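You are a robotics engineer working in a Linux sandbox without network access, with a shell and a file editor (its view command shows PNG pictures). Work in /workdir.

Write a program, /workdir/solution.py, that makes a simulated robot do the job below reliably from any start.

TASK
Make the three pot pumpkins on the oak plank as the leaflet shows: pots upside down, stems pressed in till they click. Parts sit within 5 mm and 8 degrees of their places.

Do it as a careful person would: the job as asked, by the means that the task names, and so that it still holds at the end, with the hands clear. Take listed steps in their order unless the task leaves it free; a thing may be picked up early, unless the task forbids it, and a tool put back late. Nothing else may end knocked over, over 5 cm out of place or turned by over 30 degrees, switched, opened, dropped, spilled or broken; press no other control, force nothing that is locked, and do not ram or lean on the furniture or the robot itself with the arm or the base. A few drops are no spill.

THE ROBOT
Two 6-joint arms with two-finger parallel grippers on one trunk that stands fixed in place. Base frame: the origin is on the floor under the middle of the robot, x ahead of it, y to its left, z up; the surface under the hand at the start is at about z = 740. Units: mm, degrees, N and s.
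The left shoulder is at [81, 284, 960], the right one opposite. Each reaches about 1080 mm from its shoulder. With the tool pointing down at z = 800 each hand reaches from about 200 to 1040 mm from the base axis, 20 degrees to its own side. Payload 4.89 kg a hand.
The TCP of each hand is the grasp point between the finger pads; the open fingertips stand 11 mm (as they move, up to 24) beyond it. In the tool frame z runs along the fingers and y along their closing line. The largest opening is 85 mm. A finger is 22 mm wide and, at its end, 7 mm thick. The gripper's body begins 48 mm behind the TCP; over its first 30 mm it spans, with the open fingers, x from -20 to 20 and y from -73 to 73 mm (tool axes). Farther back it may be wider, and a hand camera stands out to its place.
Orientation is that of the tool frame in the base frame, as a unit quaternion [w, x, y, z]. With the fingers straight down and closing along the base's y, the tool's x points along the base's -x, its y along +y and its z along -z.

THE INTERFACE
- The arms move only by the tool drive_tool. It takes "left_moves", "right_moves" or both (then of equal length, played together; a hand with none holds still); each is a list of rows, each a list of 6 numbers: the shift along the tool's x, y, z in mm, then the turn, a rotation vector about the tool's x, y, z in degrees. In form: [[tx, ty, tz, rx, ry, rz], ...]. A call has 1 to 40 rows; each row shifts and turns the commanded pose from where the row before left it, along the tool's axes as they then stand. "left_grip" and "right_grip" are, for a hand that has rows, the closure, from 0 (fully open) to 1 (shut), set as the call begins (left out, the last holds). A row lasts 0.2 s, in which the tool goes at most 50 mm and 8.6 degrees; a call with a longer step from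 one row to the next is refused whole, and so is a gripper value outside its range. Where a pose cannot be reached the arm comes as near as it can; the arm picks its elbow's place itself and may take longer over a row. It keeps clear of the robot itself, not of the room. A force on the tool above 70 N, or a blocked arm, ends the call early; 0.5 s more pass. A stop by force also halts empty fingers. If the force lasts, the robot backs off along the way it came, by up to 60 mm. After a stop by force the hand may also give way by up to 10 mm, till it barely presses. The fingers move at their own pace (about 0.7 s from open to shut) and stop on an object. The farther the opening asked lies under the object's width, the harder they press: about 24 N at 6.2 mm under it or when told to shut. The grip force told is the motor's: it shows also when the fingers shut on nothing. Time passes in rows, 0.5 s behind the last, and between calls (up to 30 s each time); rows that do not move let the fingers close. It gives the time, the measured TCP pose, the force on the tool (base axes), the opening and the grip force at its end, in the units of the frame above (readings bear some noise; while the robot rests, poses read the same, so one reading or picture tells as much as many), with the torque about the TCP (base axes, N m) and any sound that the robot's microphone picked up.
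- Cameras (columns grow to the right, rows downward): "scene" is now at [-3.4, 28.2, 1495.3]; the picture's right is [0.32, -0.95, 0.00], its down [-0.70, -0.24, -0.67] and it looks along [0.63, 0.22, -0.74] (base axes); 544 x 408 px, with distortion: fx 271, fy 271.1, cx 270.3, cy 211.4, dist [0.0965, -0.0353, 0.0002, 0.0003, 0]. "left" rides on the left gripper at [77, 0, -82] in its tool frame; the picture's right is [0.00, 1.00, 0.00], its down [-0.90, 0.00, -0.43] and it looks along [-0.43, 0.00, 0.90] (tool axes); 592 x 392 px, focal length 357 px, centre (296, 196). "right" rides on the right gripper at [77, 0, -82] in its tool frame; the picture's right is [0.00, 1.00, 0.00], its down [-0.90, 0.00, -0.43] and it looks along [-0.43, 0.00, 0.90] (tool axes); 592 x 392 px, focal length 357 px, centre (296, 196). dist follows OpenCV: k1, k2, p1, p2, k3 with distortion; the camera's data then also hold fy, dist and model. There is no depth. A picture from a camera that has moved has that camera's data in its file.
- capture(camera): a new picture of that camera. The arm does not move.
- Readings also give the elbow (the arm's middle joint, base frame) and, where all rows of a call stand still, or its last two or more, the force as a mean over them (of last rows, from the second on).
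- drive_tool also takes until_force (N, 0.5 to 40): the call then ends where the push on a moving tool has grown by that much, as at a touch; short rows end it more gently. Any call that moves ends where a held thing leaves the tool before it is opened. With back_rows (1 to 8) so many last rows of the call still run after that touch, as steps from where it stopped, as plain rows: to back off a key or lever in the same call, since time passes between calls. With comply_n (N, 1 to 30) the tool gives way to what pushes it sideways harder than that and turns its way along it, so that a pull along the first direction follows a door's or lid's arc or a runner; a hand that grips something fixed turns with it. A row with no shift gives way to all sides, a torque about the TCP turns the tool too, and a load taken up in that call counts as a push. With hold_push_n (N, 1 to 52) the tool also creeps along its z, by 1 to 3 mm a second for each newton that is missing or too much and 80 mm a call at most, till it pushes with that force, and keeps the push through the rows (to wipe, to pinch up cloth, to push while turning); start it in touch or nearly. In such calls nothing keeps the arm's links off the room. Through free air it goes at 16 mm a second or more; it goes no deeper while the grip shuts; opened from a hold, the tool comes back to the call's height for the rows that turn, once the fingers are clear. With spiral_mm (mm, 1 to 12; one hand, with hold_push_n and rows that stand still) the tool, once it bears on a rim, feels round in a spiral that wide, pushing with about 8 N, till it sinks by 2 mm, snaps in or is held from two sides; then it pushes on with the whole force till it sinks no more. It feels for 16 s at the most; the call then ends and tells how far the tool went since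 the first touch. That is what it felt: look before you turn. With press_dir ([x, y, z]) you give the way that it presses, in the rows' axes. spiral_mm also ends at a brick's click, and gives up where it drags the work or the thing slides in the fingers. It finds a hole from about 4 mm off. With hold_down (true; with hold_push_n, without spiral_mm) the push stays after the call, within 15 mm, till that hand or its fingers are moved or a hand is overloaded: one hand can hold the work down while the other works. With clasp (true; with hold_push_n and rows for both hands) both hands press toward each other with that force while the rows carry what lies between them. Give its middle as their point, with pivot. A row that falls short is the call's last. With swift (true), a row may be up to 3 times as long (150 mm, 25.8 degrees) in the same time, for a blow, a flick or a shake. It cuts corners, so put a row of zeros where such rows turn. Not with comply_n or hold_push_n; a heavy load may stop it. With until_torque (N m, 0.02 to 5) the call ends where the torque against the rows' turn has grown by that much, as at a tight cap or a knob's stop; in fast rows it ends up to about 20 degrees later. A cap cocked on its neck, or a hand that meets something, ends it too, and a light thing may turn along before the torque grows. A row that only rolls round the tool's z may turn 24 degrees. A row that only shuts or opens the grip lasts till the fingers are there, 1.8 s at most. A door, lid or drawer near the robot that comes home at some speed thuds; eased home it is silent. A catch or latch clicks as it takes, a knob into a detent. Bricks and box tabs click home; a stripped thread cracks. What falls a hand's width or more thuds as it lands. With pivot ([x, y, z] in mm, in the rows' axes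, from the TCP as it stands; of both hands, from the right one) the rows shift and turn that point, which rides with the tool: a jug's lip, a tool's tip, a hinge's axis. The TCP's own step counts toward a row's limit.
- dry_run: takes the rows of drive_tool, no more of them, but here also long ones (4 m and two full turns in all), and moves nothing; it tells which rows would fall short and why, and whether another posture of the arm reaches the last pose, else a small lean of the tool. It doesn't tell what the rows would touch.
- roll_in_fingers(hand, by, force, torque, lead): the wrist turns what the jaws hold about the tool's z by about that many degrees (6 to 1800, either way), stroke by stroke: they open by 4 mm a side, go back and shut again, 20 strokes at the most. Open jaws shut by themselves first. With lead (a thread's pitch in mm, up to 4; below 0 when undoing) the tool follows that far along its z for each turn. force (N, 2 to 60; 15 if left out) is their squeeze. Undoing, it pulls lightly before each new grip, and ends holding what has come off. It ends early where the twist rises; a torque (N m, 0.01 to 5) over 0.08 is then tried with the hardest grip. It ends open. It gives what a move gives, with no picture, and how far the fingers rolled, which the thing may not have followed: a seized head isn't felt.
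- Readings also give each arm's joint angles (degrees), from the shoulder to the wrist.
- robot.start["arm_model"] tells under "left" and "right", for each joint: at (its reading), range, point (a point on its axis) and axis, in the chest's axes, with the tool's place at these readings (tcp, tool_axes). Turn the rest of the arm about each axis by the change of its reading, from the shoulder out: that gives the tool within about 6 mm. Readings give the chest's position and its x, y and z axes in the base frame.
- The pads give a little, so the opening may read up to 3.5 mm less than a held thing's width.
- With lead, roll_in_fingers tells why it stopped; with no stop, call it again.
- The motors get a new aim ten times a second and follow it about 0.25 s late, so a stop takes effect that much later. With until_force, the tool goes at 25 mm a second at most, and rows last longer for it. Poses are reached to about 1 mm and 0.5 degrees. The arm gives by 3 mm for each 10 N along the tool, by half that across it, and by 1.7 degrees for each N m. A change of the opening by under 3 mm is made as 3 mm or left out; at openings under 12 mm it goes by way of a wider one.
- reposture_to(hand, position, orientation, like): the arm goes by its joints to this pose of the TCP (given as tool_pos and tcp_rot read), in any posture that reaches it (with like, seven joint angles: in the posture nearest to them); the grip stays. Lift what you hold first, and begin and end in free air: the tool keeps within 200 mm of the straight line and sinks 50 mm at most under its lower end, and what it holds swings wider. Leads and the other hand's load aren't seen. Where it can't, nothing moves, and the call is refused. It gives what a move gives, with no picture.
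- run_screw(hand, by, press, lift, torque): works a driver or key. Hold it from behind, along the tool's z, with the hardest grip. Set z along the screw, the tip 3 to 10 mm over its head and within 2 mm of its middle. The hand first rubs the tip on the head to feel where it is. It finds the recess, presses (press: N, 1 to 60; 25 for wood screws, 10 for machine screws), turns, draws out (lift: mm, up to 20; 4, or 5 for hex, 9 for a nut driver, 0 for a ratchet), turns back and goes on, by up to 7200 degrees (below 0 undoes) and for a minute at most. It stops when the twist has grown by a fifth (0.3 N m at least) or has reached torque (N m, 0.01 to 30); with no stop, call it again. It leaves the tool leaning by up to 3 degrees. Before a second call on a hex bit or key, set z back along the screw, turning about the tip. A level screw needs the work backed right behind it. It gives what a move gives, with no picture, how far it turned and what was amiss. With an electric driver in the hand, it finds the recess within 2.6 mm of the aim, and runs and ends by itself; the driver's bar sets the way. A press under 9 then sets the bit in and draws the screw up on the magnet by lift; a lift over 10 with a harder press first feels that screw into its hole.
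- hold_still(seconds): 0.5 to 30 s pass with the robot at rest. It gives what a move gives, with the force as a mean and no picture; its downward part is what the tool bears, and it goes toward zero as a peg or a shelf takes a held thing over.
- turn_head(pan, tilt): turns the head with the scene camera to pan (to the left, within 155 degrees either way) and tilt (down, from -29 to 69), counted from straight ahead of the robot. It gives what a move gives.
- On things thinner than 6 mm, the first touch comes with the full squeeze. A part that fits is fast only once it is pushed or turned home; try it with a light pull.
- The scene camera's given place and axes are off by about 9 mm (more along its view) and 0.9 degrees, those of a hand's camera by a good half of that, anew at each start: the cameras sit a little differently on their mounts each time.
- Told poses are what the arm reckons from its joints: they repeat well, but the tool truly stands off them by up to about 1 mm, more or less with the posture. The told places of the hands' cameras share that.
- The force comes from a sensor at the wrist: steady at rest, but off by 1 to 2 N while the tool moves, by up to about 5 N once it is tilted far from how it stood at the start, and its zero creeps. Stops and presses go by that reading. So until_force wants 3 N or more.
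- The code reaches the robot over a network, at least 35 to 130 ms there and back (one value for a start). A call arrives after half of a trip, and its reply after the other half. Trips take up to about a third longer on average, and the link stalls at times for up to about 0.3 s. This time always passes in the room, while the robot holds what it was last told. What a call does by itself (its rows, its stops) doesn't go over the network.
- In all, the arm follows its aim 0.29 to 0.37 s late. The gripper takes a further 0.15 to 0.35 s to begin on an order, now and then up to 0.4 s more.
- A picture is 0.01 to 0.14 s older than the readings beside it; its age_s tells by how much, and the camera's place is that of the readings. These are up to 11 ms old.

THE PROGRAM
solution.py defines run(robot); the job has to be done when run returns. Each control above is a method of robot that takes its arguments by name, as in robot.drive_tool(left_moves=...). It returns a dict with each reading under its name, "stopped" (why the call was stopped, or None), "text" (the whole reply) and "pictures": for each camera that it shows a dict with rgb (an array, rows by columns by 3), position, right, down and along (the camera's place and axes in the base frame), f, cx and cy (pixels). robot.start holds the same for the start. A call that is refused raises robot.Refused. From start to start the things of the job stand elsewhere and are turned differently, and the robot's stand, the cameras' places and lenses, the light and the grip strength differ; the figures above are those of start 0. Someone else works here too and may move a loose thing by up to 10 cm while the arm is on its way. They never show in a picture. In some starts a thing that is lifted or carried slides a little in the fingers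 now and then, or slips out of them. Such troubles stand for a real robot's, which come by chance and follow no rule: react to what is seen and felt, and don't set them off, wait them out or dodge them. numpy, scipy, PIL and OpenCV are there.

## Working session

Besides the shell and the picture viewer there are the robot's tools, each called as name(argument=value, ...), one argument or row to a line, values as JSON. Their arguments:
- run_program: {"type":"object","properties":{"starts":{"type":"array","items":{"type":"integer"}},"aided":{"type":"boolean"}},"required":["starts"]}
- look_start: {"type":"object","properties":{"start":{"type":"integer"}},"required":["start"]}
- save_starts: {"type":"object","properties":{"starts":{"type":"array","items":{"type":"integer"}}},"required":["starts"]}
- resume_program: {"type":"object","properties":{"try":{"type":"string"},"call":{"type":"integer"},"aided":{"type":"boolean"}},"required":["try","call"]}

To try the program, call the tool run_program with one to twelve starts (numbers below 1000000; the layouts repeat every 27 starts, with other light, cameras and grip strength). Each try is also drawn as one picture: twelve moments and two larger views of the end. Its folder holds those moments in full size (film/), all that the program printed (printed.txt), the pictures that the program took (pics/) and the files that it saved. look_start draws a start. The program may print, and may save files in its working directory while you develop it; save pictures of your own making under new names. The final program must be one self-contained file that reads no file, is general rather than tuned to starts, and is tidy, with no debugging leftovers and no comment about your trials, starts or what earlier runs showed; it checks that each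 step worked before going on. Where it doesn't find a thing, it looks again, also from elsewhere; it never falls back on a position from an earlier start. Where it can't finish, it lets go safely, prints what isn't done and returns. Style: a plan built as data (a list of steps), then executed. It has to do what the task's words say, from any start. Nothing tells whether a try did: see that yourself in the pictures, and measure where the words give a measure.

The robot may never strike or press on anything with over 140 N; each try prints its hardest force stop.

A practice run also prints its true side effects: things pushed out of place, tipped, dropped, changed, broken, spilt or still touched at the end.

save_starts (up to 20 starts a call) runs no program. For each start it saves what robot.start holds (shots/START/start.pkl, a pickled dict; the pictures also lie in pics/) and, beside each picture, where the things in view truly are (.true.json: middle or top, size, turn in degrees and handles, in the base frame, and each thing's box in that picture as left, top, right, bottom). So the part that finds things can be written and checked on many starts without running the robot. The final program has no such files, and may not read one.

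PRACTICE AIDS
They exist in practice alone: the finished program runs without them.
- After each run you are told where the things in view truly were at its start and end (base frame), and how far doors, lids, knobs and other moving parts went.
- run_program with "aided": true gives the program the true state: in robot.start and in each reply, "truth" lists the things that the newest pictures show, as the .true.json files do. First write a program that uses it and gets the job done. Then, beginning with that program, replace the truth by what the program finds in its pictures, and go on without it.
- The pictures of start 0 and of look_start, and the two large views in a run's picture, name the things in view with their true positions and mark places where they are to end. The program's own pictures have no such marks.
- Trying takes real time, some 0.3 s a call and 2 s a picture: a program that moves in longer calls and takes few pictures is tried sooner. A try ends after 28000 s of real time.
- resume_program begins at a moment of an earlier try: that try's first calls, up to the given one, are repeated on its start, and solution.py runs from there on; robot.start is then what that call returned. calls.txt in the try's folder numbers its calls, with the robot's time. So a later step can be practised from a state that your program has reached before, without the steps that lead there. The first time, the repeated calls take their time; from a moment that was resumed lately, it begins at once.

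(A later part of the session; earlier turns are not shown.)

```bash
cd /workdir; cat dev/p2a_hand.py dev/p2b_kit.py dev/p3_fit.py
```

```text
# ---------------------------------------------------------------- the hand

MOUNT = pose((76.85, 0, -81.45), np.array([Y, unit((-0.9034, 0, -0.4288)), unit((-0.4288, 0, 0.9034))]).T)
WIDEST = 85.0
PAD_WIDTH, PAD_LENGTH = 22.0, 37.5


def fingertip(gap):
    """How far the fingertips stand beyond the TCP; they swing forward as they close."""
    return np.sqrt(57.15 ** 2 - (gap / 2 - 5.4) ** 2) - 32.4


def mirrored(*boxes):
    return [(Block((-x, low, back), (x, high, front)), (0, 0, 0))
            for x, inner, outer, back, front in boxes for low, high in ((inner, outer), (-outer, -inner))]


@lru_cache(maxsize=None)
def fingers(gap):
    """Pads, their backs, the knuckles and the links, at an opening."""
    y, tip = gap / 2, fingertip(gap)
    return Group(mirrored((11, y, y + 7.5, tip - PAD_LENGTH, tip), (8, y + 7, y + 14, tip - 40, tip - 7),
                          (19.5, y, y + 17, tip - 56, tip - 39), (14, y + 12, y + 31, tip - 62, tip - 42),
                          (19.5, 0.5 * y, max(y + 30, 60), -100, tip - 54)))


PALM = Group([(Block((-16, -30, -62), (16, 30, -48)), (0, 0, 0)), (Block((-20, -45, -92), (20, 45, -60)), (0, 0, 0)),
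              (Lathe([(0, -145), (39, -145), (39, -88), (0, -88)]), (0, 0, 0)),
              (Lathe([(0, -300), (42, -300), (42, -145), (0, -145)]), (0, 0, 0)),
              (Block((64, -21, -112), (101, 21, -76)), (0, 0, 0)), (Block((36, -6, -120), (70, 6, -92)), (0, 0, 0)),
              (Block((-53, -18, -118), (-28, 18, -78)), (0, 0, 0))])


@lru_cache(maxsize=None)
def hand_points(gap):
    """Points on the hand, and the room that each should keep: none at the pads, more farther back."""
    points = np.vstack([shape.skin(3.8 if i < 4 else 9) for i, (shape, _) in enumerate(fingers(gap).members)]
                       + [PALM.skin(14)])
    return points, np.interp(fingertip(gap) - points[:, 2], (20, 45, 100), (0, 1.5, 6))


@lru_cache(maxsize=None)
def hand_corners(width, opening):
    """The few points of the hand that are the first to touch something in a grasp."""
    def fronts(members, count):
        return [(x, y, shape.box[1, 2]) for shape, _ in members
                for x in np.linspace(*shape.box[:, 0], count) for y in shape.box[:, 1]]

    return np.array(fronts(fingers(width).members[:2], 3) + fronts(fingers(opening).members[:2], 3)
                    + fronts(fingers(opening).members[2:8] + PALM.members[4::2], 2))


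Grasp = namedtuple("Grasp", "tool width opening cost")


def pinches(contact, closing, tilt, width, dip, slack=16.0, cost=0.0):
    """Both ways to close along a level line through a point, with the tool tilted about that line.

    The pads reach down by dip below the point; slack is how much wider the fingers come in.
    """
    side = np.cross(closing, -Z)
    lean, level = np.sin(np.radians(tilt)), np.cos(np.radians(tilt))
    along, across = lean * side - level * Z, level * side + lean * Z
    inside = min(PAD_WIDTH / 2, 0.5 * dip / (abs(lean) + 1e-9))
    depth = (dip - inside * abs(lean)) / level
    tcp = contact + (depth - fingertip(width)) * along + np.sign(lean) * (PAD_WIDTH / 2 - inside) * across
    return jaws(tcp, along, closing, width, slack, cost)


def jaws(tcp, along, closing, width, slack, cost):
    """A grasp and its twin with the camera on the other side."""
    return [Grasp(pose(tcp, np.array([np.cross(y, along), y, along]).T), width, min(width + slack, WIDEST), cost)
            for y in (unit(closing), -unit(closing))]


# ----------------------------------------------------------------- the kit
# A part's frame is the one in which it ends up on the plank: z points up, and
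# the origin lies on its axis where it bears on what is under it.

TABLE = 740.0
BOARD_TOP, RACK_TOP, PLANK_TOP = 9.0, 31.0, 18.0
POT_SPOTS = [(-335, 0, BOARD_TOP), (-225, 0, BOARD_TOP), (-128, 0, BOARD_TOP)]
COLLAR_SPOTS = [(x, -47, 17) for x in (85, 175, 265)]
LEAF_SPOTS = [(x, 34.5, 23) for x in (85, 175, 265)]
RACK_SPOTS = [(350, y, RACK_TOP) for y in (-60, 0, 60)]
BOSS_SPOTS = [(x, 0, PLANK_TOP) for x in (-98, 12, 108)]
PEG = [(0, -18.6), (3.5, -18.6), (5.5, -15.4), (5.5, 0)]

# Saturation and hue of (log R/G, log G/B) against the white table.
COLOURS = {"card": (0.32, 65), "oak": (0.53, 53), "clay": (0.66, 42), "burlap": (0.48, 59), "green": (0.82, 103),
           "yellow": (1.04, 78), "red": (0.9, 28), "bark": (0.13, 74), "cork": (0.48, 62), "glaze": (0.6, 135),
           "beech": (0.42, 60), "walnut": (0.23, 49)}


def pedestal(radius, top, pin):
    return Lathe([(0, BOARD_TOP - top), (radius, BOARD_TOP - top), (radius, 0), (4.5, 0), (4.5, pin), (0, pin)], (2, 4))


def boss(radius):
    return Lathe([(0, 0), (radius, 0), (radius, 3.6), (radius - 2.1, 7.2), (0, 7.2)], (1, 3))


def pleats(count, radius, z, phase):
    return radius * ring(96) + (z + 1.5 * np.cos(count * np.radians(np.arange(96) * 3.75 - phase)))[:, None] * Z


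def maple():
    half = np.array([(0, -13), (7.4, -13.4), (13.2, -11.1), (19.3, -8), (25.3, -5.3), (18.4, 4.1), (22.1, 7.5),
                     (25.2, 12.3), (24.8, 15.1), (28.3, 23.8), (20, 22.2), (18, 24), (9.6, 19.9), (9.2, 27.2),
                     (7.6, 32.7), (5.2, 32.5), (0, 43.1)])
    outline = np.r_[half, half[-2:0:-1] * (-1, 1)]
    return Sheet([np.c_[outline, 0.1 + (outline / (28, 43)) ** 2 @ (1.84, 4.6)]], (7.3, 1.2), 0, 1.5)


RACK = Block((334.7, -75.5, BOARD_TOP), (365.3, 75.5, RACK_TOP), [(x, y, 6.5) for x, y, _ in RACK_SPOTS])
BOARD = Group([(Block((-390, -95, 0), (390, 95, BOARD_TOP), bevel=1.2), (0, 0, 0)), (RACK, (0, 0, 0))]
              + [(pedestal(14, spot[2], 5), spot) for spot in COLLAR_SPOTS]
              + [(pedestal(12, spot[2], 4), spot) for spot in LEAF_SPOTS])
PLANK = Group([(Block((-154.5, -52.5, 0), (154.5, 52.5, PLANK_TOP), bevel=0.2), (0, 0, 0))]
              + [(boss(radius), spot) for radius, spot in zip((35.7, 28.9, 22.1), BOSS_SPOTS)])

# top: the height at which the next part bears; period: the turn that makes no difference, 0 for any;
# rests: how the part can lie on a flat top; colours: points on it with the hue that they show;
# stands: the board's spots that hold it upright; lookalikes: moves after which it looks much the same;
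# sure: the merit of a fit above which nothing else is taken for it.
SURE = 0.31
Kind = namedtuple("Kind", "shape top period grasps rests colours stands lookalikes sure",
                  defaults=((), (np.eye(4),), SURE))


def grounded(shape, T):
    """The pose turned like T, with the shape's middle over the origin and its lowest point at z = 0."""
    points = apply(T, shape.skin(1.5))
    return shift(*-apply(T, shape.box.mean(0))[:2], -points[:, 2].min()) @ T


def lying(shape, pitch):
    return grounded(shape, turn(Y, 90 - pitch))


def pot(rim, band, shoulder, base, height, mouth, floor):
    shape = Lathe([(mouth, 0), (rim - 0.7, 0), (rim, 0.7), (rim - 0.8, band), (shoulder, band),
                   (base + 0.15, height - 0.8), (base - 0.7, height), (6.25, height), (6.25, height - 5.5),
                   (floor, height - 5.5)], (0, 3, 6, 7, 8))
    inward = unit((floor - mouth, 0, height - 5.5))
    chord = np.sqrt((mouth + band * inward[0] / inward[2]) ** 2 - (PAD_WIDTH / 2) ** 2)
    wall = np.array([(rim - 0.8 + chord) / 2, 0, band])
    grasps = jaws(wall + (11 - fingertip(10)) * inward, inward, np.cross(Y, inward), rim - 0.8 - chord, 16, 0)
    for tilt, (share, cost) in itertools.product(range(0, 80, 10), ((0.56, 0), (0.64, 0.7), (0.72, 1.8))):
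        z = share * height
        width = 2 * np.interp(z, (band, height), (shoulder, base))
        along = turn(Y, -tilt)[:3, :3] @ -Z
        lowest = z * Z + np.sin(np.radians(tilt)) * (12 * along + PAD_WIDTH / 2 * np.cross(along, Y))
        grasps += jaws(lowest - fingertip(width) * along, along, Y, width, 20, cost)
    pitch = -np.degrees(np.arctan2(rim - 0.8 - base, height - 0.8 - band))
    return Kind(shape, height, 0, grasps, [shift(z=height) @ turn(X, 180), np.eye(4), lying(shape, pitch)],
                [("clay", shape.skin(14))])


def collar():
    shape = Sheet([pleats(14, 26.8, 1.6, 9), pleats(12, 24.4, 5.8, 1)], (7.6, 5.5), 1.5, 5.0)
    grasps = [grasp for way, tilt, (dip, cost) in itertools.product(ring(24)[:12], range(-50, 60, 10), ((6, 0), (4, 0.6), (1.2, 4)))
              for grasp in pinches((0, 0, 1.6), way, tilt, 53.6, dip, cost=cost)]
    return Kind(shape, 8.0, 180, grasps, [np.eye(4)], [("burlap", 17 * ring(24) + 5.5 * Z)], COLLAR_SPOTS)


def leaf(colour):
    lines = (((0, 23.8, 3.3), X, 56.6, 0), ((0, 15, 2.4), Y, 56.3, 1.5))
    grasps = [grasp for (point, way, width, extra), tilt, (dip, cost) in
              itertools.product(lines, range(-55, 60, 5), ((9, 0), (6, 0.6), (2.2, 4)))
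              for grasp in pinches(np.array(point), way, tilt, width, dip, cost=cost + extra)]
    blade = np.array([(x, y, 1.5) for x, y in ((0, 12), (0, 20), (0, 28), (8, 12), (16, 17), (13, 8), (13, -2), (17, -4))])
    return Kind(maple(), 2.5, 360, grasps, [np.eye(4)], [(colour, np.r_[blade, blade * (-1, 1, 1)])],
                LEAF_SPOTS + COLLAR_SPOTS)


def stem(shape, peg, colour, waist, radius, pitch, period=0):
    """waist: the height at which it is held, radius: its radius there."""
    middle, ends = shape.bent(np.array([waist * Z]))[0], shape.box[:, 2]
    grasps = []
    for way, tilt in itertools.product(ring(24 if period else 1), (0, 15, 30, 40, 50, 60, 75, 90)):
        along = np.sin(np.radians(tilt)) * way - np.cos(np.radians(tilt)) * Z
        low = np.radians(np.clip(tilt + pitch, 35, 90))
        clear = min(7, (radius - 1.8 - PAD_WIDTH / 2 * np.cos(low)) / np.sin(low))
        on_knot = 4 * (way[1] * along[2]) ** 2
        for depth, slack, cost in ((8, 16, 0), (clear, 16, 0.4), (clear, 6, 1.6), (min(clear, 2.5), 6, 3)):
            if tilt + pitch > 35 or depth == 8:
                grasps += jaws(middle + (depth - fingertip(2 * radius)) * along, along, np.cross(Z, way), 2 * radius,
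                               slack, cost + on_knot)
    for way, (depth, cost) in itertools.product(ring(12 if period else 1), ((4, 5), (0.5, 7))):
        grasps += jaws(ends.mean() * Z + (depth - fingertip(np.ptp(ends))) * way, way, Z, np.ptp(ends), 10, cost)
    spine = shape.bent(np.linspace((19 if pitch else 5) * Z, (ends[1] - 5) * Z, 3))
    body = (spine[:, None] + 0.45 * radius * ring(4)).reshape(-1, 3)
    chord = np.diff(shape.bent(ends[:, None] * Z), axis=0)[0]
    rolls = [shift(*middle) @ turn(chord, roll) @ shift(*-middle) for roll in range(0, period or 1, 30)]
    return Kind(shape, 0, period, grasps, [lying(shape, pitch)],
                [(peg, np.linspace(-14 * Z, -5 * Z, 3)), (colour, body)], RACK_SPOTS, rolls)


TWIG = Twig(PEG + [(9.45, 0), (8.8, 13.8), (8.35, 27.6), (7.7, 41.4), (0, 41.4)], (1, 4, 7),
            [(0, 0, 0, 0, 0), (13.8, -0.2, 0, -0.06, -0.02), (27.6, 1.2, 0.1, -0.12, -0.04), (41.4, 3.85, 1.05, -0.18, -0.06)],
            (Lathe([(0, -8), (3.4, -8), (2.9, 0), (0, 0)], (2,)), shift(-8.2, 2.1, 33.3) @ turn(Z, 166) @ turn(Y, 43)))
CORK = Lathe(PEG + [(10.1, 0), (10.5, 0.5), (10.6, 34.8), (9.8, 35.6), (0, 35.6)], (1, 4, 7))
KNOB = Lathe(PEG + [(10.8, 0), (10.8, 2.9), (8.9, 4.4), (6.1, 7.1), (5.7, 13.5), (9.2, 17.2), (14.8, 20.3), (15.9, 25),
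                    (13.4, 28.2), (8.3, 32), (0, 34)], (1, 4))


def slab(shape, colour, top):
    (left, near, _), (right, far, _) = shape.box
    face = np.array([(x, y, top) for x in np.linspace(left + 15, right - 15, 14) for y in (near + 10, far - 10)])
    return Kind(shape, top, 360, [], [np.eye(4)], [(colour, face)], (),
                [turn(Z, flip) @ shift(x) for flip in (0, 180) for x in (0, -12, 12)])


KINDS = {
    "board": slab(BOARD, "card", BOARD_TOP),
    "plank": slab(PLANK, "oak", PLANK_TOP),
    "large pot": pot(45.8, 18.7, 42.6, 27.8, 82, 40.2, 24),
    "middle pot": pot(38.8, 15.9, 35.4, 24, 70, 33.4, 19),
    "little pot": pot(31.8, 13, 28.4, 20.9, 58, 26.6, 16),
    **dict.fromkeys(("first collar", "second collar", "third collar"), collar()),
    "green leaf": leaf("green"),
    "yellow leaf": leaf("yellow"),
    "red leaf": leaf("red"),
    "birch stem": stem(TWIG, "beech", "bark", 19, 8.6, 0, period=360),
    "cork stem": stem(CORK, "beech", "cork", 17, 10.5, 0)._replace(sure=0.45),
    "knob stem": stem(KNOB, "walnut", "glaze", 23.5, 15.7, 12),
}

STOCK = dict(zip(list(KINDS)[2:], POT_SPOTS + COLLAR_SPOTS + LEAF_SPOTS))
# ------------------------------------------------------------------ vision

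def sample(image, pixels):
    flat = pixels.reshape(-1, 2).astype(np.float32)
    padded = np.r_[flat, np.zeros((-len(flat) % 1024, 2), np.float32)].reshape(-1, 1024, 2)
    values = cv2.remap(image, padded, None, cv2.INTER_LINEAR, borderMode=cv2.BORDER_REPLICATE)
    return values.reshape(-1, *image.shape[2:])[:len(flat)].reshape(pixels.shape[:-1] + image.shape[2:])


class View:
    """A picture of a hand camera, with the tool's pose and opening when it was taken."""
    EDGE_WEIGHTS = np.float32([[0.3, 0.5, 0.2], [0.9, -0.9, 0], [0.35, 0.35, -0.7]])

    def __init__(self, picture, arm):
        axes = Rotation.from_matrix(np.array([picture[k] for k in ("right", "down", "along")]).T)
        self.told = pose(picture["position"], axes.as_matrix())
        self.tool = self.told @ inv(MOUNT)
        self.arm, self.gap, self.rgb = arm, arm.gap, picture["rgb"]
        self.focal, self.centre = picture["f"], np.array([picture["cx"], picture["cy"]]) - 0.5
        self.smooth = cv2.GaussianBlur(np.float32(self.rgb), (0, 0), 0.7)
        self.channels = cv2.transform(self.smooth, self.EDGE_WEIGHTS)
        logs = np.log(self.smooth + 6)
        self.chroma = logs[..., :2] - logs[..., 1:]
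        white = self.chroma[(norm(self.chroma, axis=-1) < 0.16) & (self.smooth[..., 1] > 140)]
        self.chroma -= np.median(white, 0) if len(white) > 3000 else np.float32((0.03, 0.02))

    @property
    def pose(self):
        return self.told @ self.arm.correction

    def project(self, points):
        local = apply(inv(self.pose), points)
        return local[..., :2] / np.maximum(local[..., 2:], 1) * self.focal + self.centre

    def rays(self, pixels):
        return unit(np.c_[(pixels - self.centre) / self.focal, np.ones(len(pixels))])

    def covers(self, pixels, border=4):
        return ((pixels > border) & (pixels < 2 * self.centre - border)).all(-1)

    def sees(self, points, solids=()):
        """Which points lie in the picture, hidden neither by the fingers nor by the solids."""
        seen = self.covers(self.project(points))
        eye = self.pose[:3, 3]
        way, length = unit(eye - points[seen]), norm(eye - points[seen], axis=1)[:, None]
        near_point = points[seen] + np.cumsum(np.linspace(1.2, 3.5, 50))[:, None, None] * way
        near_lens = eye - np.minimum(np.linspace(50, 212, 55)[:, None, None], length) * way
        free = nearest(solids, np.r_[near_point, near_lens], 1.0).min(0, initial=np.inf) > -0.45
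        hand = [(fingers(round(self.gap)), self.tool)]
        seen[seen] = free & (nearest(hand, near_lens[:31], 2.0).min(0, initial=np.inf) > 1.0)
        return seen

    def likeness(self, colour, pixels):
        """How much the pixels look like a colour, from 0 to 1."""
        saturation, hue = COLOURS[colour]
        off = sample(self.chroma, pixels) @ turn(Z, hue)[:2, :2] - (saturation, 0)
        return np.exp(-0.5 * ((off / (0.04 + 0.15 * saturation, 0.035 + 0.07 * saturation)) ** 2).sum(-1))

    def edge_maps(self, slack):
        """For eight directions, how clear an edge across it lies within slack pixels."""
        dx, dy = (cv2.Sobel(self.channels, cv2.CV_32F, *order) / 4 for order in ((1, 0), (0, 1)))
        light = cv2.blur(self.channels[..., 0], (7, 7)) + 30
        change = np.array([norm(x * dx + y * dy, axis=-1) / light for x, y, _ in np.float32(ring(16)[:8])])
        change = np.maximum(change - np.roll(change, 4, 0), 0)
        return maximum_filter(change / (change + 0.07), (1, 2 * slack + 1, 2 * slack + 1))

    def outline(self, shape, T, solids, step):
        """Visible edge points of a posed shape, their pixels and the edges' normals in the picture."""
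        points, ways = shape.edges(apply(inv(T), self.pose[:3, 3]), step)
        points, ways = apply(T, points), ways @ T[:3, :3].T
        seen = self.sees(points, [(shape, T), *solids])
        points, ways = points[seen], ways[seen]
        pixels = self.project(points)
        return points, pixels, unit(self.project(points + ways * 0.1) - pixels)[:, ::-1] * (1, -1)

    def contrast(self, pixels, normals, reach):
        """Relative change of colour across edges, every half pixel within reach of them."""
        offsets = np.arange(-reach - 1, reach + 1.25, 0.5)
        lines = pixels[:, None] + offsets[:, None] * normals[:, None]
        aside = 1.2 * normals[:, None, ::-1] * (1, -1)
        colours = sum(sample(self.channels, lines + k * aside) for k in (-1, 0, 1)) / 3
        change = norm(colours[:, 4:] - colours[:, :-4], axis=-1)
        light = cv2.blur(colours[:, 2:-2, 0], (13, 1))
        return offsets[2:-2], change, change / (light + 30)

    def match(self, pixels, normals, spread):
        """For each model edge the offset of the likeliest edge in the picture, and its strength."""
        offsets, change, relative = self.contrast(pixels, normals, int(2.5 * spread) + 2)
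        left, middle, right = change[:, :-2], change[:, 1:-1], change[:, 2:]
        strength = relative[:, 1:-1] / (relative[:, 1:-1] + 0.07)
        merit = ((middle >= left) & (middle > right)) * strength * np.exp(-0.5 * (offsets[1:-1] / spread) ** 2)
        best = np.arange(len(pixels)), merit.argmax(1)
        fine = 0.25 * (right[best] - left[best]) / np.maximum(2 * middle[best] - left[best] - right[best], 1e-6)
        return offsets[1:-1][best[1]] + np.clip(fine, -0.25, 0.25), strength[best] * (merit[best] > 0.02)


# edges: how well the picture's edges bear the pose out, from 0 to 1; merit: the same with the colours counted in.
Fit = namedtuple("Fit", "pose edges merit points", defaults=(None, 0.0, 0.0, 0))


def fit(shape, guess, views, doubt, solids, frame, reach):
    """Moves a shape till its edges meet those in the views.

    doubt: how far (mm) and how turned (degrees) the guess may be along the axes of frame;
    reach: how many pixels off the edges are looked for at first.
    """
    middle = apply(guess, shape.box.mean(0))
    about = pose(middle, frame)
    step = float(np.clip(round(norm(np.ptp(shape.box, axis=0)) / 45), 1.5, 6))
    doubt, six, T = np.array(doubt, float), np.zeros(6), guess
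    for spread in np.maximum(reach * 0.72 ** np.arange(8), 1.2):
        rows, gaps, strengths = [], [], []
        for view in views:
            points, pixels, normals = view.outline(shape, T, solids, step)
            if len(points) < 6:
                continue
            arm = points - apply(T, shape.box.mean(0))
            motions = [np.tile(axis, (len(points), 1)) for axis in frame.T]
            motions += [np.radians(np.cross(axis, arm)) for axis in frame.T]
            rows.append(np.array([((view.project(points + 0.1 * m) - pixels) * normals).sum(1) * 10 for m in motions]).T)
            gap, strength = view.match(pixels, normals, spread)
            gaps.append(gap)
            strengths.append(strength)
        if not rows:
            return Fit(guess)
        J, gap, strength = np.vstack(rows), np.hstack(gaps), np.hstack(strengths)
        move = np.zeros(6)
        for _ in range(4):
            weight = 0.5 * strength ** 2 / (1 + ((gap - J @ move) / (0.6 * spread)) ** 2)
            information = J.T @ (weight[:, None] * J) + np.diag(doubt ** -2)
            move = np.linalg.solve(information, J.T @ (weight * gap) - six / doubt ** 2)
        six += move
        T = about @ twist(six) @ inv(about) @ guess
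    edges = float(np.mean(strength * np.exp(-0.5 * (gap - J @ move) ** 2)))
    return Fit(T, edges, edges, len(gap))


def agreement(kind, T, views, solids=()):
    """How well the colours of a posed part are those in the views, from 0 to 1."""
    shares = []
    for colour, points in kind.colours:
        points, values = apply(T, points), []
        for view in views:
            in_front = points + 12 * unit(view.pose[:3, 3] - points)
            seen = view.sees(points, solids) & view.sees(in_front, [(kind.shape, T)])
            values += list(view.likeness(colour, view.project(points))[seen])
        if values:
            shares.append(np.mean(values))
    return float(np.prod(shares) ** (1 / len(shares))) if shares else 0.0


def proposals(kind, view, floor, known):
    """Scored poses in which a part may be lying in a view.

    floor gives the height of the top under points; known holds the skins of things whose edges are explained.
    """
    size = norm(np.ptp(kind.shape.box, axis=0))
    step, eye = np.clip(size / 30, 3, 10), view.pose[:3, 3]
    ground = np.stack(np.meshgrid(*[np.arange(-600, 600, step)] * 2, [0]), -1).reshape(-1, 3) + (*eye[:2], TABLE)
    ground = ground[view.covers(view.project(ground)) & (norm(ground - eye, axis=1) < 1.9 * (eye[2] - TABLE))]
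    ground[:, 2] = floor(ground)
    tiles = (view.project(ground) // 200) @ (1, 10)
    maps = view.edge_maps(int(np.ceil(0.6 * step * view.focal / (eye[2] - TABLE))))
    explained = np.zeros(maps.shape[1:], np.uint8)
    for skin in known:
        cv2.fillConvexPoly(explained, cv2.convexHull(np.int32(np.clip(view.project(skin), -2000, 2000))), 1)
    maps[:, explained > 0] *= 0.3
    found = []
    for rest in kind.rests:
        upright = kind.period == 0 and abs(rest[2, 2]) > 0.99
        for azimuth in [0] if upright else np.arange(0, 360, min(10, 230 * step / size)):
            T, hues = turn(Z, azimuth) @ rest, np.ones(len(ground))
            kept = np.arange(len(ground))
            for colour, points in kind.colours:
                pixels = view.project(ground[kept, None] + apply(T, points[::1 + len(points) // 15]))
                hues[kept] *= (view.likeness(colour, pixels) * view.covers(pixels)).mean(1) ** (1 / len(kind.colours))
                kept = kept[hues[kept] > 0.3]
            kept = kept[np.argsort(-hues[kept])[:800]]
            for tile in np.unique(tiles[kept]):
                here = kept[tiles[kept] == tile]
                points, ways = kind.shape.edges(apply(inv(T), eye - ground[here].mean(0)), np.clip(round(size / 20), 3, 12))
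                points, ways = apply(T, points), ways @ T[:3, :3].T
                middle = ground[here].mean(0) + points
                along = view.project(middle + ways) - view.project(middle)
                bins = np.round(np.arctan2(along[:, 0], -along[:, 1]) * 8 / np.pi).astype(int) % 8
                pixels = view.project(ground[here, None] + points)
                inside = view.covers(pixels)
                column, row = np.moveaxis((pixels * inside[..., None] + 0.5).astype(int), -1, 0)
                scores = ((maps[bins, row, column] * inside).mean(1)) * hues[here] ** 0.5
                found += [(scores[i], shift(*ground[here[i]]) @ T) for i in np.argsort(-scores)[:2]]
    return found
```

```bash
cd /workdir; cat dev/p3b_calib.py dev/p4_arm.py
```

```text
def calibrate(arm, views):
    """Finds how a camera truly sits on its hand: rays to one feature from two views have to meet."""
    sift, features, pairs = cv2.SIFT_create(contrastThreshold=0.015), [], []
    for view in views:
        grey = cv2.resize(cv2.cvtColor(view.rgb, cv2.COLOR_RGB2GRAY), None, fx=2, fy=2, interpolation=cv2.INTER_CUBIC)
        keys, looks = sift.detectAndCompute(grey, None)
        features.append((view.rays((cv2.KeyPoint_convert(keys) - 0.75) / 2), looks))
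    for i, j in itertools.combinations(range(len(views)), 2):
        pairs += [(i, j, *features[i][0][best.queryIdx], *features[j][0][best.trainIdx])
                  for best, second in cv2.BFMatcher().knnMatch(features[i][1], features[j][1], k=2)
                  if best.distance < 0.75 * second.distance]
    pairs = np.reshape(pairs, (-1, 8))
    told = np.array([view.told for view in views])

    def meet(six):
        first, second = ((told @ twist(six))[pairs[:, k].astype(int)] for k in (0, 1))
        a = np.einsum("nij,nj->ni", first[:, :3, :3], pairs[:, 2:5])
        b = np.einsum("nij,nj->ni", second[:, :3, :3], pairs[:, 5:8])
        across, between = np.cross(a, b), second[:, :3, 3] - first[:, :3, 3]
        sine = norm(across, axis=1) + 1e-9
        height = first[:, 2, 3] + a[:, 2] * (np.cross(between, b) * across).sum(1) / sine ** 2 - TABLE
        return (between * across).sum(1) / sine, (height > -20) & (height < 160) & (sine > 0.12)

    six = np.zeros(6)
    for limit in (12, 3, 1.5):
        misses, sound = meet(six)
        sound &= abs(misses) < limit
        if sound.sum() < 60:
            return False
        six = least_squares(lambda x: meet(x)[0][sound], six, loss="soft_l1", f_scale=0.3).x
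    arm.correction = twist(six)
    note("calibrated", arm.name, six, sound.sum(), np.median(abs(meet(six)[0][sound])).round(2))  # DEV
    return True


# ---------------------------------------------------------------- the arms

class Stuck(Exception):
    """Something cannot be found, reached or done."""


class Mishap(Exception):
    """Something went otherwise than planned; a fresh look and a new plan may mend it."""


def pointing(azimuth, tilt):
    """The tool pointing down, then tilted toward the azimuth; its camera is on the other side."""
    return turn(Z, azimuth) @ turn(Y, 180 - tilt)


class Arm:
    """An arm with its kinematics, its commanded pose, its camera's correction and its load."""

    def __init__(self, robot, name):
        self.robot, self.name, self.side = robot, name, 1 if name == "left" else -1
        model = robot.start["arm_model"][name]
        points, axes = np.array(model["point"]), np.array(model["axis"])
        self.base = points[0] + robot.start["chest position"]
        self.upper, self.fore = (norm(np.cross(points[b] - points[a], axes[1])) for a, b in ((1, 3), (3, 4)))
        self.offset = abs((points[6] - points[0]) @ axes[1])
        self.wrist = abs((points[6] - points[5]) @ axes[5])
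        self.reach = abs((model["tcp"] - points[5]) @ axes[6])
        self.limits = np.delete(np.array(model["range"]), 2, 0)
        self.reading = robot.start
        self.aim = self.tool
        self.home = shift(500, 560 * self.side, 1120) @ pointing(0, 0)
        self.correction = np.eye(4)
        self.held = self.grip = self.grasp = None

    @property
    def tool(self):
        w, *vector = self.reading[self.name + "_tcp_rot"]
        return pose(self.reading[self.name + "_tool_pos"], Rotation.from_quat([*vector, w]).as_matrix())

    @property
    def gap(self):
        return float(np.clip(self.reading[self.name + "_finger_gap"], 0, WIDEST))

    @property
    def force(self):
        return np.array(self.reading[self.name + "_contact_force"])

    @property
    def at_home(self):
        return norm(self.aim[:3, 3] - self.home[:3, 3]) < 5

    def forward(self, joints):
        """Tool poses, and the elbow and the three wrist joints, for rows of joint angles."""
        q = np.radians(joints)[:, :, None]
        out = np.cos(q[:, 0]) * X - self.side * np.sin(q[:, 0]) * Y
        aside = self.side * np.cross(Z, out)
        forearm = q[:, 1] + q[:, 2]
        tilt = q[:, 3] - forearm
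        ahead, down = np.cos(tilt) * out + np.sin(tilt) * Z, np.sin(tilt) * out - np.cos(tilt) * Z
        links = np.stack([self.upper * (np.sin(q[:, 1]) * out + np.cos(q[:, 1]) * Z),
                          self.fore * (np.sin(forearm) * out + np.cos(forearm) * Z),
                          -self.offset * aside, self.wrist * ahead], 1)
        places = self.base + np.cumsum(links, 1)
        z = np.sin(q[:, 4]) * down - np.cos(q[:, 4]) * aside
        x = -np.cos(q[:, 5]) * ahead - self.side * np.sin(q[:, 5]) * np.cross(ahead, z)
        tools = np.tile(np.eye(4), (len(q), 1, 1))
        tools[:, :3] = np.stack([x, np.cross(z, x), z, places[:, 3] + self.reach * z], -1)
        return tools, places

    def inverse(self, tools):
        """Joint angles, elbow up, for tool poses; NaN out of reach."""
        x, z = tools[:, :3, 0], tools[:, :3, 2]
        wrist = tools[:, :3, 3] - self.reach * z - self.base
        with np.errstate(invalid="ignore"):
            pan = np.arctan2(wrist[:, 1], wrist[:, 0]) + self.side * np.arcsin(self.offset / norm(wrist[:, :2], axis=1))
            out = np.c_[np.cos(pan), np.sin(pan), 0 * pan]
            tilt = np.arctan2((z * out).sum(1), -z[:, 2])
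            ahead = np.cos(tilt)[:, None] * out + np.sin(tilt)[:, None] * Z
            r, h = (wrist * out).sum(1) - self.wrist * np.cos(tilt), wrist[:, 2] - self.wrist * np.sin(tilt)
            elbow = np.arccos((r * r + h * h - self.upper ** 2 - self.fore ** 2) / (2 * self.upper * self.fore))
            lift = np.arctan2(r, h) - np.arctan2(self.fore * np.sin(elbow), self.upper + self.fore * np.cos(elbow))
            yaw = np.arccos(-self.side * (z * np.cross(Z, out)).sum(1))
        roll = np.arctan2(-self.side * (x * np.cross(ahead, z)).sum(1), -(x * ahead).sum(1))
        return np.degrees(np.c_[-self.side * pan, lift, elbow, tilt + lift + elbow, yaw, roll])

    def strain(self, tools):
        """A cost for poses near the joints' ends, stretched out or with the camera at the forearm; infinite beyond."""
        joints = self.inverse(tools)
        places = self.forward(joints)[1]
        forearm, away = unit(places[:, 0] - places[:, 1]), tools[:, :3] @ (84, 0, -94, 1) - places[:, 1]
        apart = norm(away - np.maximum((away * forearm).sum(1, keepdims=True), 0) * forearm, axis=1)
        spare = np.minimum(joints - self.limits[:, 0], self.limits[:, 1] - joints) - (2, 2, 10, 2, 2, 2)
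        spare[:, 4] = 62 - abs(joints[:, 4] - 90)
        spare = np.c_[spare, apart - 90]
        cost = ((1 - np.clip(spare / (6, 6, 30, 6, 6, 6, 30), 0, 1)) ** 2).sum(1) * 2
        return np.where((spare > 0).all(1), cost, np.inf)

    def room(self, tools, gap, solids, load=None):
        """For each tool pose, how much room the arm, the hand and some points that it carries have to spare."""
        points, kept = hand_points(round(gap))
        if load is not None:
            points, kept = np.r_[points, load], np.r_[kept, np.zeros(len(load))]
        points = points @ tools[:, :3, :3].transpose(0, 2, 1) + tools[:, None, :3, 3]
        places = self.forward(self.inverse(tools))[1]
        balls = np.concatenate([places, (places[:, 1:] + places[:, :-1]) / 2], 1)
        links = nearest(solids, balls, 100.0) - (80, 68, 68, 68, 62, 55, 55)
        return np.minimum((nearest(solids, points, 20.0) - kept).min(1), links.min(1))

    def swing(self, start, end, level, straighten):
        """Close poses through which the joints turn evenly from one pose to another.

        level keeps the TCP from dipping; straighten unbends the wrist midway, so that the camera clears the forearm.
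        """
        first, last = self.inverse(np.array([start, end]))
        joints = np.linspace(first, last, int(abs(last - first).max() * 2) + 8)
        if straighten and abs(last - first)[5] > 30:
            joints[:, 4] -= 0.6 * (joints[:, 4] - 90) * np.sin(np.linspace(0, np.pi, len(joints)))
        tools = self.forward(joints)[0]
        if level:
            tools[:, 2, 3] = np.linspace(start[2, 3], end[2, 3], len(tools))
        return tools

    def drive(self, poses, gap=None, **options):
        """One row to each pose in turn; tells whether the arm got through without a stop."""
        if gap is not None:
            options[self.name + "_grip"] = float(np.clip(1 - gap / WIDEST, 0, 1))
        for first in range(0, len(poses), 40):
            way = [self.aim, *poses[first:first + 40]]
            rows = [untwist(inv(a) @ b).round(4).tolist() for a, b in zip(way, way[1:])]
            self.reading = self.robot.drive_tool(**{self.name + "_moves": rows}, **options)
            note_drive(self, way, options)  # DEV
            self.aim = way[-1]
            if self.reading["stopped"]:
                line = np.vstack([straight(a, b, 20) for a, b in zip(way, way[1:])])
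                misses = norm(line[:, :3, 3] - self.tool[:3, 3], axis=1)
                self.aim = line[misses.argmin()] if "until_force" in options and misses.min() < 3 else self.tool
            if self.held and self.gap < 0.5 * self.grasp.width:
                thing, self.held = self.held, None
                thing.pose = None
                thing.last = self.tool[:3, 3]
                raise Mishap(f"the {thing.name} slipped out of the fingers")
            if self.reading["stopped"]:
                return False
        return True

    def slide(self, target, step=20.0, **options):
        """A straight move in rows of at most step mm."""
        change = untwist(inv(self.aim) @ target)
        count = int(max(norm(change[:3]) / step, norm(change[3:]) / 5)) + 1
        return self.drive(straight(self.aim, target, count)[1:], **options)

    def open(self, gap):
        self.drive([self.aim], gap)


def paced(path, pace):
    """Picks from closely spaced poses those for rows that start and end gently; pace 1 is the fastest allowed."""
    steps = inv(path[:-1]) @ path[1:]
    turned = np.degrees(Rotation.from_matrix(steps[:, :3, :3]).magnitude())
    rows = np.r_[0, np.cumsum(np.maximum(norm(steps[:, :3, 3], axis=1) / 47, turned / 8.1) + 1e-9)] / pace
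    count = int(np.ceil(rows[-1] + 1))
    speeds = np.r_[0.5, np.ones(count - 2), 0.5] if count > 2 else np.ones(count)
    at = np.interp(np.cumsum(speeds) / speeds.sum() * rows[-1], rows, np.arange(len(path)))
    before = np.minimum(at.astype(int), len(steps) - 1)
    return np.array([path[i] @ twist(untwist(steps[i]) * (t - i)) for i, t in zip(before, at)])
```

```bash
cd /workdir; cat dev/p5_bench.py
```

```text
# --------------------------------------------------------------- the bench

class Thing:
    """A part of the kit and what is known of it.

    pose is None while it is lost; last: where it was then; doubted: where a look has missed it;
    failed: poses of the tool that did not get hold of it.
    """

    def __init__(self, name):
        self.name, self.kind, self.shape = name, KINDS[name], KINDS[name].shape
        self.skin = self.shape.skin(6 if self.kind.grasps else 30)
        self.pose = self.last = self.doubted = None
        self.failed, self.clicked = [], False

    @property
    def middle(self):
        return apply(self.pose, self.shape.box.mean(0))

    def spot(self, offset):
        return self.pose @ shift(*offset)


TABLE_TOP = Block((-1500, -2000, TABLE - 300), (3000, 2000, TABLE))
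UNSEEN = Block((-1500, -2000, TABLE), (3000, 2000, TABLE + 130))
LEAFLET = Block((0, -900, 0), (400, 900, 290))
BACK_ROW = Group([(Block(low, high), (0, 0, 0)) for low, high in (
    ((-20, 225, 0), (400, 900, 45)), ((-30, 400, 0), (400, 900, 125)), ((15, -900, 0), (400, -380, 70)))])
IDLE_HAND = Block((-190, -190, -30), (130, 190, 450))
RISES = (0, 45, 110, 200)
MANNERS = list(itertools.product((True, False), (False, True)))

# Views that cover the kit and suit a calibration: x and y along the board, distance, the tool's azimuth and tilt.
SURVEY = {"left": [(-230, 20, 330, 0, -25), (-120, 50, 280, 60, 10), (0, 110, 280, 0, 15), (30, 110, 280, -75, 10),
                   (60, 120, 270, 165, -20), (170, 50, 280, 75, 5), (260, 0, 320, -30, -25), (170, 20, 250, -120, 0)],
          "right": [(220, 0, 320, 0, -25), (180, 60, 280, 80, 15), (290, 70, 280, 0, 15), (400, -30, 320, 10, -25),
                    (390, 70, 270, 160, -20), (350, 0, 270, -80, 10), (360, -50, 270, 100, 10), (240, -70, 250, -130, 0)]}


def best(fits):
    return max(fits, key=lambda result: result.merit)


def is_level(T, degrees):
    return abs(T[2, 2]) > np.cos(np.radians(degrees))


def levelled(T, kind):
    """The pose with its z set plumb by a turn about the part's middle."""
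    plumb, middle = np.sign(T[2, 2]) * Z, apply(T, kind.shape.box.mean(0))
    return shift(*middle) @ turn(np.cross(T[:3, 2], plumb), angle(T[:3, 2], plumb)) @ shift(*-middle) @ T


class Bench:
    """What is known of the table, and moving and looking above it."""

    def __init__(self, robot):
        self.robot = robot
        self.arms = [Arm(robot, name) for name in ("left", "right")]
        self.things = {name: Thing(name) for name in KINDS}
        self.board, self.plank = self.things["board"], self.things["plank"]
        self.surroundings = [(UNSEEN, np.eye(4))]

    def fence(self):
        """Keeps the hands off the leaflet behind the plank and off the tools beside it."""
        ahead = shift(*self.plank.pose[:2, 3], TABLE) @ turn(Z, wrap(heading(self.plank.pose[:3, 1]), 180))
        self.surroundings = [(TABLE_TOP, np.eye(4)), (BACK_ROW, ahead), (LEAFLET, ahead @ shift(60) @ turn(Y, 32))]

    def placed(self, *without):
        """The things that stand on the table, as (shape, pose) pairs."""
        loads = [arm.held for arm in self.arms]
        return [(thing.shape, thing.pose) for thing in self.things.values()
                if thing.pose is not None and thing not in without and thing not in loads]

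    def obstacles(self, arm, *without):
        idle = [(IDLE_HAND, shift(*other.home[:3, 3])) for other in self.arms if other is not arm]
        return self.placed(*without) + self.surroundings + idle

    def room(self, arm, tools, gap):
        load = apply(arm.grip, arm.held.skin) if arm.held else None
        return arm.room(tools, gap, self.obstacles(arm), load)

    def route(self, arm, target, gap):
        """Free stretches from where the arm is to the target, the lowest first; None if there are none."""
        def room(tools):
            return np.min([self.room(arm, tools, g) for g in {round(arm.gap), round(gap)}], 0)

        def raised(tool, rise):
            inward = unit((arm.base - tool[:3, 3]) * (1, 1, 0))
            options = np.array([shift(*(rise * (Z + pull * inward))) @ tool for pull in (0, 0.4, 0.8)])
            return options[arm.strain(options).argmin()]

        ends = np.array([arm.aim, target])
        at_ends, cheapest = room(ends), (np.inf, None)
        for rises, manner in itertools.product(sorted(itertools.product(RISES, RISES), key=sum), MANNERS):
            if sum(rises) / 60 >= cheapest[0]:
                break
            corners = [ends[0], *[raised(end, rise) for end, rise in zip(ends, rises) if rise], ends[1]]
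            if np.isnan(arm.inverse(np.array(corners))).any():
                continue
            stretches = [arm.swing(a, b, *manner) for a, b in zip(corners, corners[1:])]
            tools = np.vstack([paced(stretch, 0.3) for stretch in stretches])
            from_ends = norm(tools[:, None, :3, 3] - ends[:, :3, 3], axis=-1)
            if np.isinf(arm.strain(tools[from_ends[:, 0] > 25])).any():
                continue
            wanted, rooms = np.minimum((at_ends + 0.08 * from_ends).min(1), 11) - 1.5, room(tools)
            if (rooms > np.minimum(wanted - 2, 3)).all():
                cost = sum(rises) / 60 + max((wanted - rooms).max(), 0)
                cheapest = min(cheapest, (cost, stretches), key=lambda way: way[0])
        return cheapest[1]

    def travel(self, arm, target, gap=None):
        """Takes the hand to a pose in free air, after sending the other hand out of the way."""
        for other in self.arms:
            if other is not arm and target is not arm.home and not other.at_home:
                self.travel(other, other.home, WIDEST)
        for _ in range(3):
            stretches = self.route(arm, target, arm.gap if gap is None else gap)
            if stretches is None:
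                break
            rows = [paced(stretch, 0.75 if arm.held else 1.0) for stretch in stretches]
            through = arm.drive(np.vstack([np.r_[row, row[-1:]] for row in rows]), gap)
            miss = untwist(inv(target) @ arm.tool)
            if through and norm(miss[:3]) < 3 and norm(miss[3:]) < 2:
                return
            arm.aim = arm.tool
        raise Stuck(f"the {arm.name} hand found no free way")

    def capture(self, arm):
        view = View(self.robot.capture(camera=arm.name)["pictures"][arm.name], arm)
        note_view(self, view)  # DEV
        return view

    def look(self, arm, point, distance, wanted):
        """Takes a picture of a point with the tool turned as nearly as wanted; None where the arm can't."""
        turns = np.array([pointing(azimuth, tilt) for azimuth in range(0, 360, 15) for tilt in range(-55, 50, 10)])
        cameras = turns @ MOUNT
        tools = turns.copy()
        sights = cameras[:, :3, :3] @ unit((0, -0.33 if arm.held else -0.08, 1))
        tools[:, :3, 3] = point - distance * sights - cameras[:, :3, 3]
        costs = arm.strain(tools) + np.degrees(Rotation.from_matrix(turns[:, :3, :3] @ wanted[:3, :3].T).magnitude()) / 20
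        gap = arm.gap if arm.held else WIDEST
        for i in np.argsort(costs)[:np.isfinite(costs).sum()]:
            if self.room(arm, tools[i:i + 1], gap)[0] > 10 and self.route(arm, tools[i], gap):
                self.travel(arm, tools[i], None if arm.held else gap)
                return self.capture(arm)
        return None

    def inspect(self, point, distance, sides=(-60, 60)):
        """Views of a point from several sides, by the hand that is best placed for it."""
        for arm in sorted(self.arms, key=lambda arm: norm((point - arm.base)[:2]) + 150 * arm.at_home):
            views = [self.look(arm, point, distance, pointing(side, 5)) for side in sides]
            if all(views):
                return views
        return []

    def floor(self, points):
        """The height of the table, the board or the plank under each point."""
        heights = np.full(len(points), TABLE)
        for slab in (self.board, self.plank):
            if slab.pose is not None:
                over = (abs(apply(inv(slab.pose), points)[:, :2]) < slab.shape.box[1, :2]).all(1)
                heights[over] = TABLE + slab.kind.top
        return heights

    def judge(self, thing, guess, views, doubt, frame, reach):
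        """Fits a thing near a guess; the merit tells how well edges and colours bear the pose out."""
        solids = self.placed(thing) + [(arm.held.shape, arm.tool @ arm.grip) for arm in self.arms
                                       if arm.held not in (None, thing)]
        result = fit(thing.shape, guess, views, doubt, solids, frame, reach)
        colours = agreement(thing.kind, result.pose, views, solids)
        return result._replace(merit=result.edges * colours ** 0.5 * min(result.points / 100, 1))

    def settle(self, thing, guess, views, play, spin=None):
        """Fits a thing that stands or lies, near a guess that may be off by play mm and by spin degrees."""
        lying = not is_level(guess, 15)
        if not thing.kind.grasps:
            doubt = (play, play, 0.7, 0.1, 0.1, play / 4)
        elif is_level(guess, 0.5):
            doubt = (play, play, play / 2, 0.1, 0.1, spin or 3 * play)
        else:
            doubt = (play, play, play, 3 * play, 3 * play, spin or 3 * play)
        result = self.judge(thing, guess, views, doubt, guess[:3, :3], 1.5 + play)
        return result._replace(pose=self.bedded(thing, result.pose)) if lying else result

    def bedded(self, thing, T):
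        """The pose of a lying part, raised or lowered by a little till it just touches what is under it."""
        points = apply(T, thing.shape.skin(2))
        underside = points[points[:, 2] < np.percentile(points[:, 2], 30)]
        gap = nearest([(TABLE_TOP, np.eye(4)), *self.placed(thing)], underside).min()
        return shift(z=-np.clip(gap, -1.5, 0.7)) @ T

    def recognise(self, thing, guess, views, play):
        """The best fit near a guess, trying look-alike poses; a part stands level unless it clearly leans."""
        kind = thing.kind
        spin = 20 if kind.grasps and len(kind.lookalikes) > 1 else None
        guesses = [guess @ move for move in kind.lookalikes]
        if not is_level(guess, 15):
            return best(self.settle(thing, T, views, play, spin) for T in guesses)
        level = best(self.settle(thing, levelled(T, kind), views, play, spin) for T in guesses)
        if not kind.grasps:
            return level
        leaning = self.judge(thing, guess, views, (play, play, play, 6, 6, 3 * play), guess[:3, :3], 1.5 + play)
        return leaning if leaning.merit > 1.12 * level.merit else level

    def search(self, thing, views):
        """The fit of a thing, anywhere in the views, that they bear out best."""
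        floor = self.floor if thing.kind.grasps else lambda points: TABLE
        others, tried, fits = self.placed(thing), [], []
        known = [apply(T, (RACK if shape is BOARD else shape).skin(10)) for shape, T in others if shape is not PLANK]
        found = sorted((pair for view in views for pair in proposals(thing.kind, view, floor, known)), key=lambda f: -f[0])
        for _, guess in found:
            ends = apply(guess, thing.shape.box * (Z if thing.kind.grasps else X))
            if any(norm(ends - old, axis=1).max() < 9 for old in tried):
                continue
            if np.mean(nearest(others, apply(guess, thing.skin)) < -3) > 0.2:
                continue
            if any(shape is thing.shape and norm(T[:3, 3] - guess[:3, 3]) < 30 for shape, T in others):
                continue
            tried.append(ends)
            fits.append(self.settle(thing, guess, views, 4))
            note("    try", round(_, 2), apply(guess, thing.shape.box.mean(0)), round(fits[-1].merit, 2), fits[-1].points)  # DEV
            if len(tried) == 8:
                break
        return self.recognise(thing, best(fits).pose, views, 4) if fits else Fit()

    def measure(self, thing, guess):
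        """Looks closely at where a thing is thought to be, and takes down its pose if it is there or near by."""
        distance = min(150 + 0.6 * norm(np.ptp(thing.shape.box, axis=0)), 430)
        for sides in ((-60, 60), (-120, 0, 120)):
            all_round = thing.kind.stands is RACK_SPOTS and thing.kind.period and is_level(guess, 15)
            thing.last = apply(guess, thing.shape.box.mean(0))
            views = self.inspect(thing.last, distance, (-135, -45, 45, 135) if all_round else sides)
            result = self.recognise(thing, guess, views, 3)
            note_fit("measure", thing, result)  # DEV
            if result.merit > thing.kind.sure:
                thing.pose = result.pose
                return True
            result = self.search(thing, views)
            note_fit("search near", thing, result)  # DEV
            if result.merit > 0.75 * thing.kind.sure:
                guess = result.pose
        thing.pose = None
        return False

    def find(self, thing):
        """Measures a thing where it was last seen; if it is gone, searches the table from there outward."""
        if thing.pose is not None and self.measure(thing, thing.pose):
            return
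        last = self.board.middle if thing.last is None else thing.last
        spots = [self.board.spot((x, y, 0))[:3, 3] for x in (-330, -110, 110, 330, 520) for y in (-40, 170)]
        for spot in [last * (1, 1, 0) + TABLE * Z] + sorted(spots, key=lambda spot: norm(spot - last)):
            result = self.search(thing, self.inspect(spot, 350))
            note_fit("search", thing, result)  # DEV
            if result.merit > 0.75 * thing.kind.sure and self.measure(thing, result.pose):
                return
        raise Stuck(f"the {thing.name} was not found")

    def survey(self):
        """Finds the board and the plank, calibrates both cameras on the way and finds the parts."""
        left, right = self.arms
        for x in (710, 850, 580):
            views = [self.look(arm, np.array([x, y, TABLE]), 530, pointing(0, 0)) for arm, y in ((right, 70), (left, 280))]
            fits = [self.search(slab, list(filter(None, views))) for slab in (self.board, self.plank)]
            note_fit("first", self.board, fits[0]); note_fit("first", self.plank, fits[1])  # DEV
            if min(result.merit for result in fits) > 0.5 * SURE:
                break
        else:
            raise Stuck("the board and the plank were not found")
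        self.board.pose, self.plank.pose = (result.pose for result in fits)
        self.fence()
        across = shift(*self.board.pose[:2, 3], TABLE) @ turn(Z, wrap(heading(self.board.pose[:3, 1]), 180) - 90)
        views = []
        for arm in self.arms:
            own = []
            for extra in (0, 30, -30):
                own += filter(None, (self.look(arm, apply(across, (x, y, 10)), distance, pointing(azimuth + extra, tilt))
                                     for x, y, distance, azimuth, tilt in SURVEY[arm.name]))
                if calibrate(arm, own):
                    break
            views += own
        self.take_stock(views)

    def take_stock(self, views):
        """Fits the slabs, then the parts that belong on the board's spots, then searches for the others."""
        for slab in (self.board, self.plank):
            slab.pose = self.recognise(slab, self.settle(slab, slab.pose, views, 10).pose, views, 4).pose
        self.fence()
        stock = {self.things[name]: shift(*spot) @ KINDS[name].rests[0] for name, spot in STOCK.items()}
        self.board.pose = max((self.board.pose @ turn(Z, flip) for flip in (0, 180)),
                              key=lambda T: sum(agreement(thing.kind, T @ at, views) for thing, at in stock.items()))
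        for thing, at in stock.items():
            thing.pose = self.board.pose @ at
        result = self.settle(self.board, self.board.pose, views, 3)
        self.board.pose = result.pose
        note_fit("stock", self.board, result); note_fit("stock", self.plank, self.settle(self.plank, self.plank.pose, views, 1))  # DEV
        for thing in self.things.values():
            if thing.kind.grasps:
                result = self.settle(thing, thing.pose, views, 2) if thing in stock else self.search(thing, views[-8:])
                thing.pose = result.pose if result.merit > thing.kind.sure else None
                note_fit("stock", thing, result)  # DEV
        for thing in self.things.values():
            if thing.pose is None:
                self.find(thing)
```

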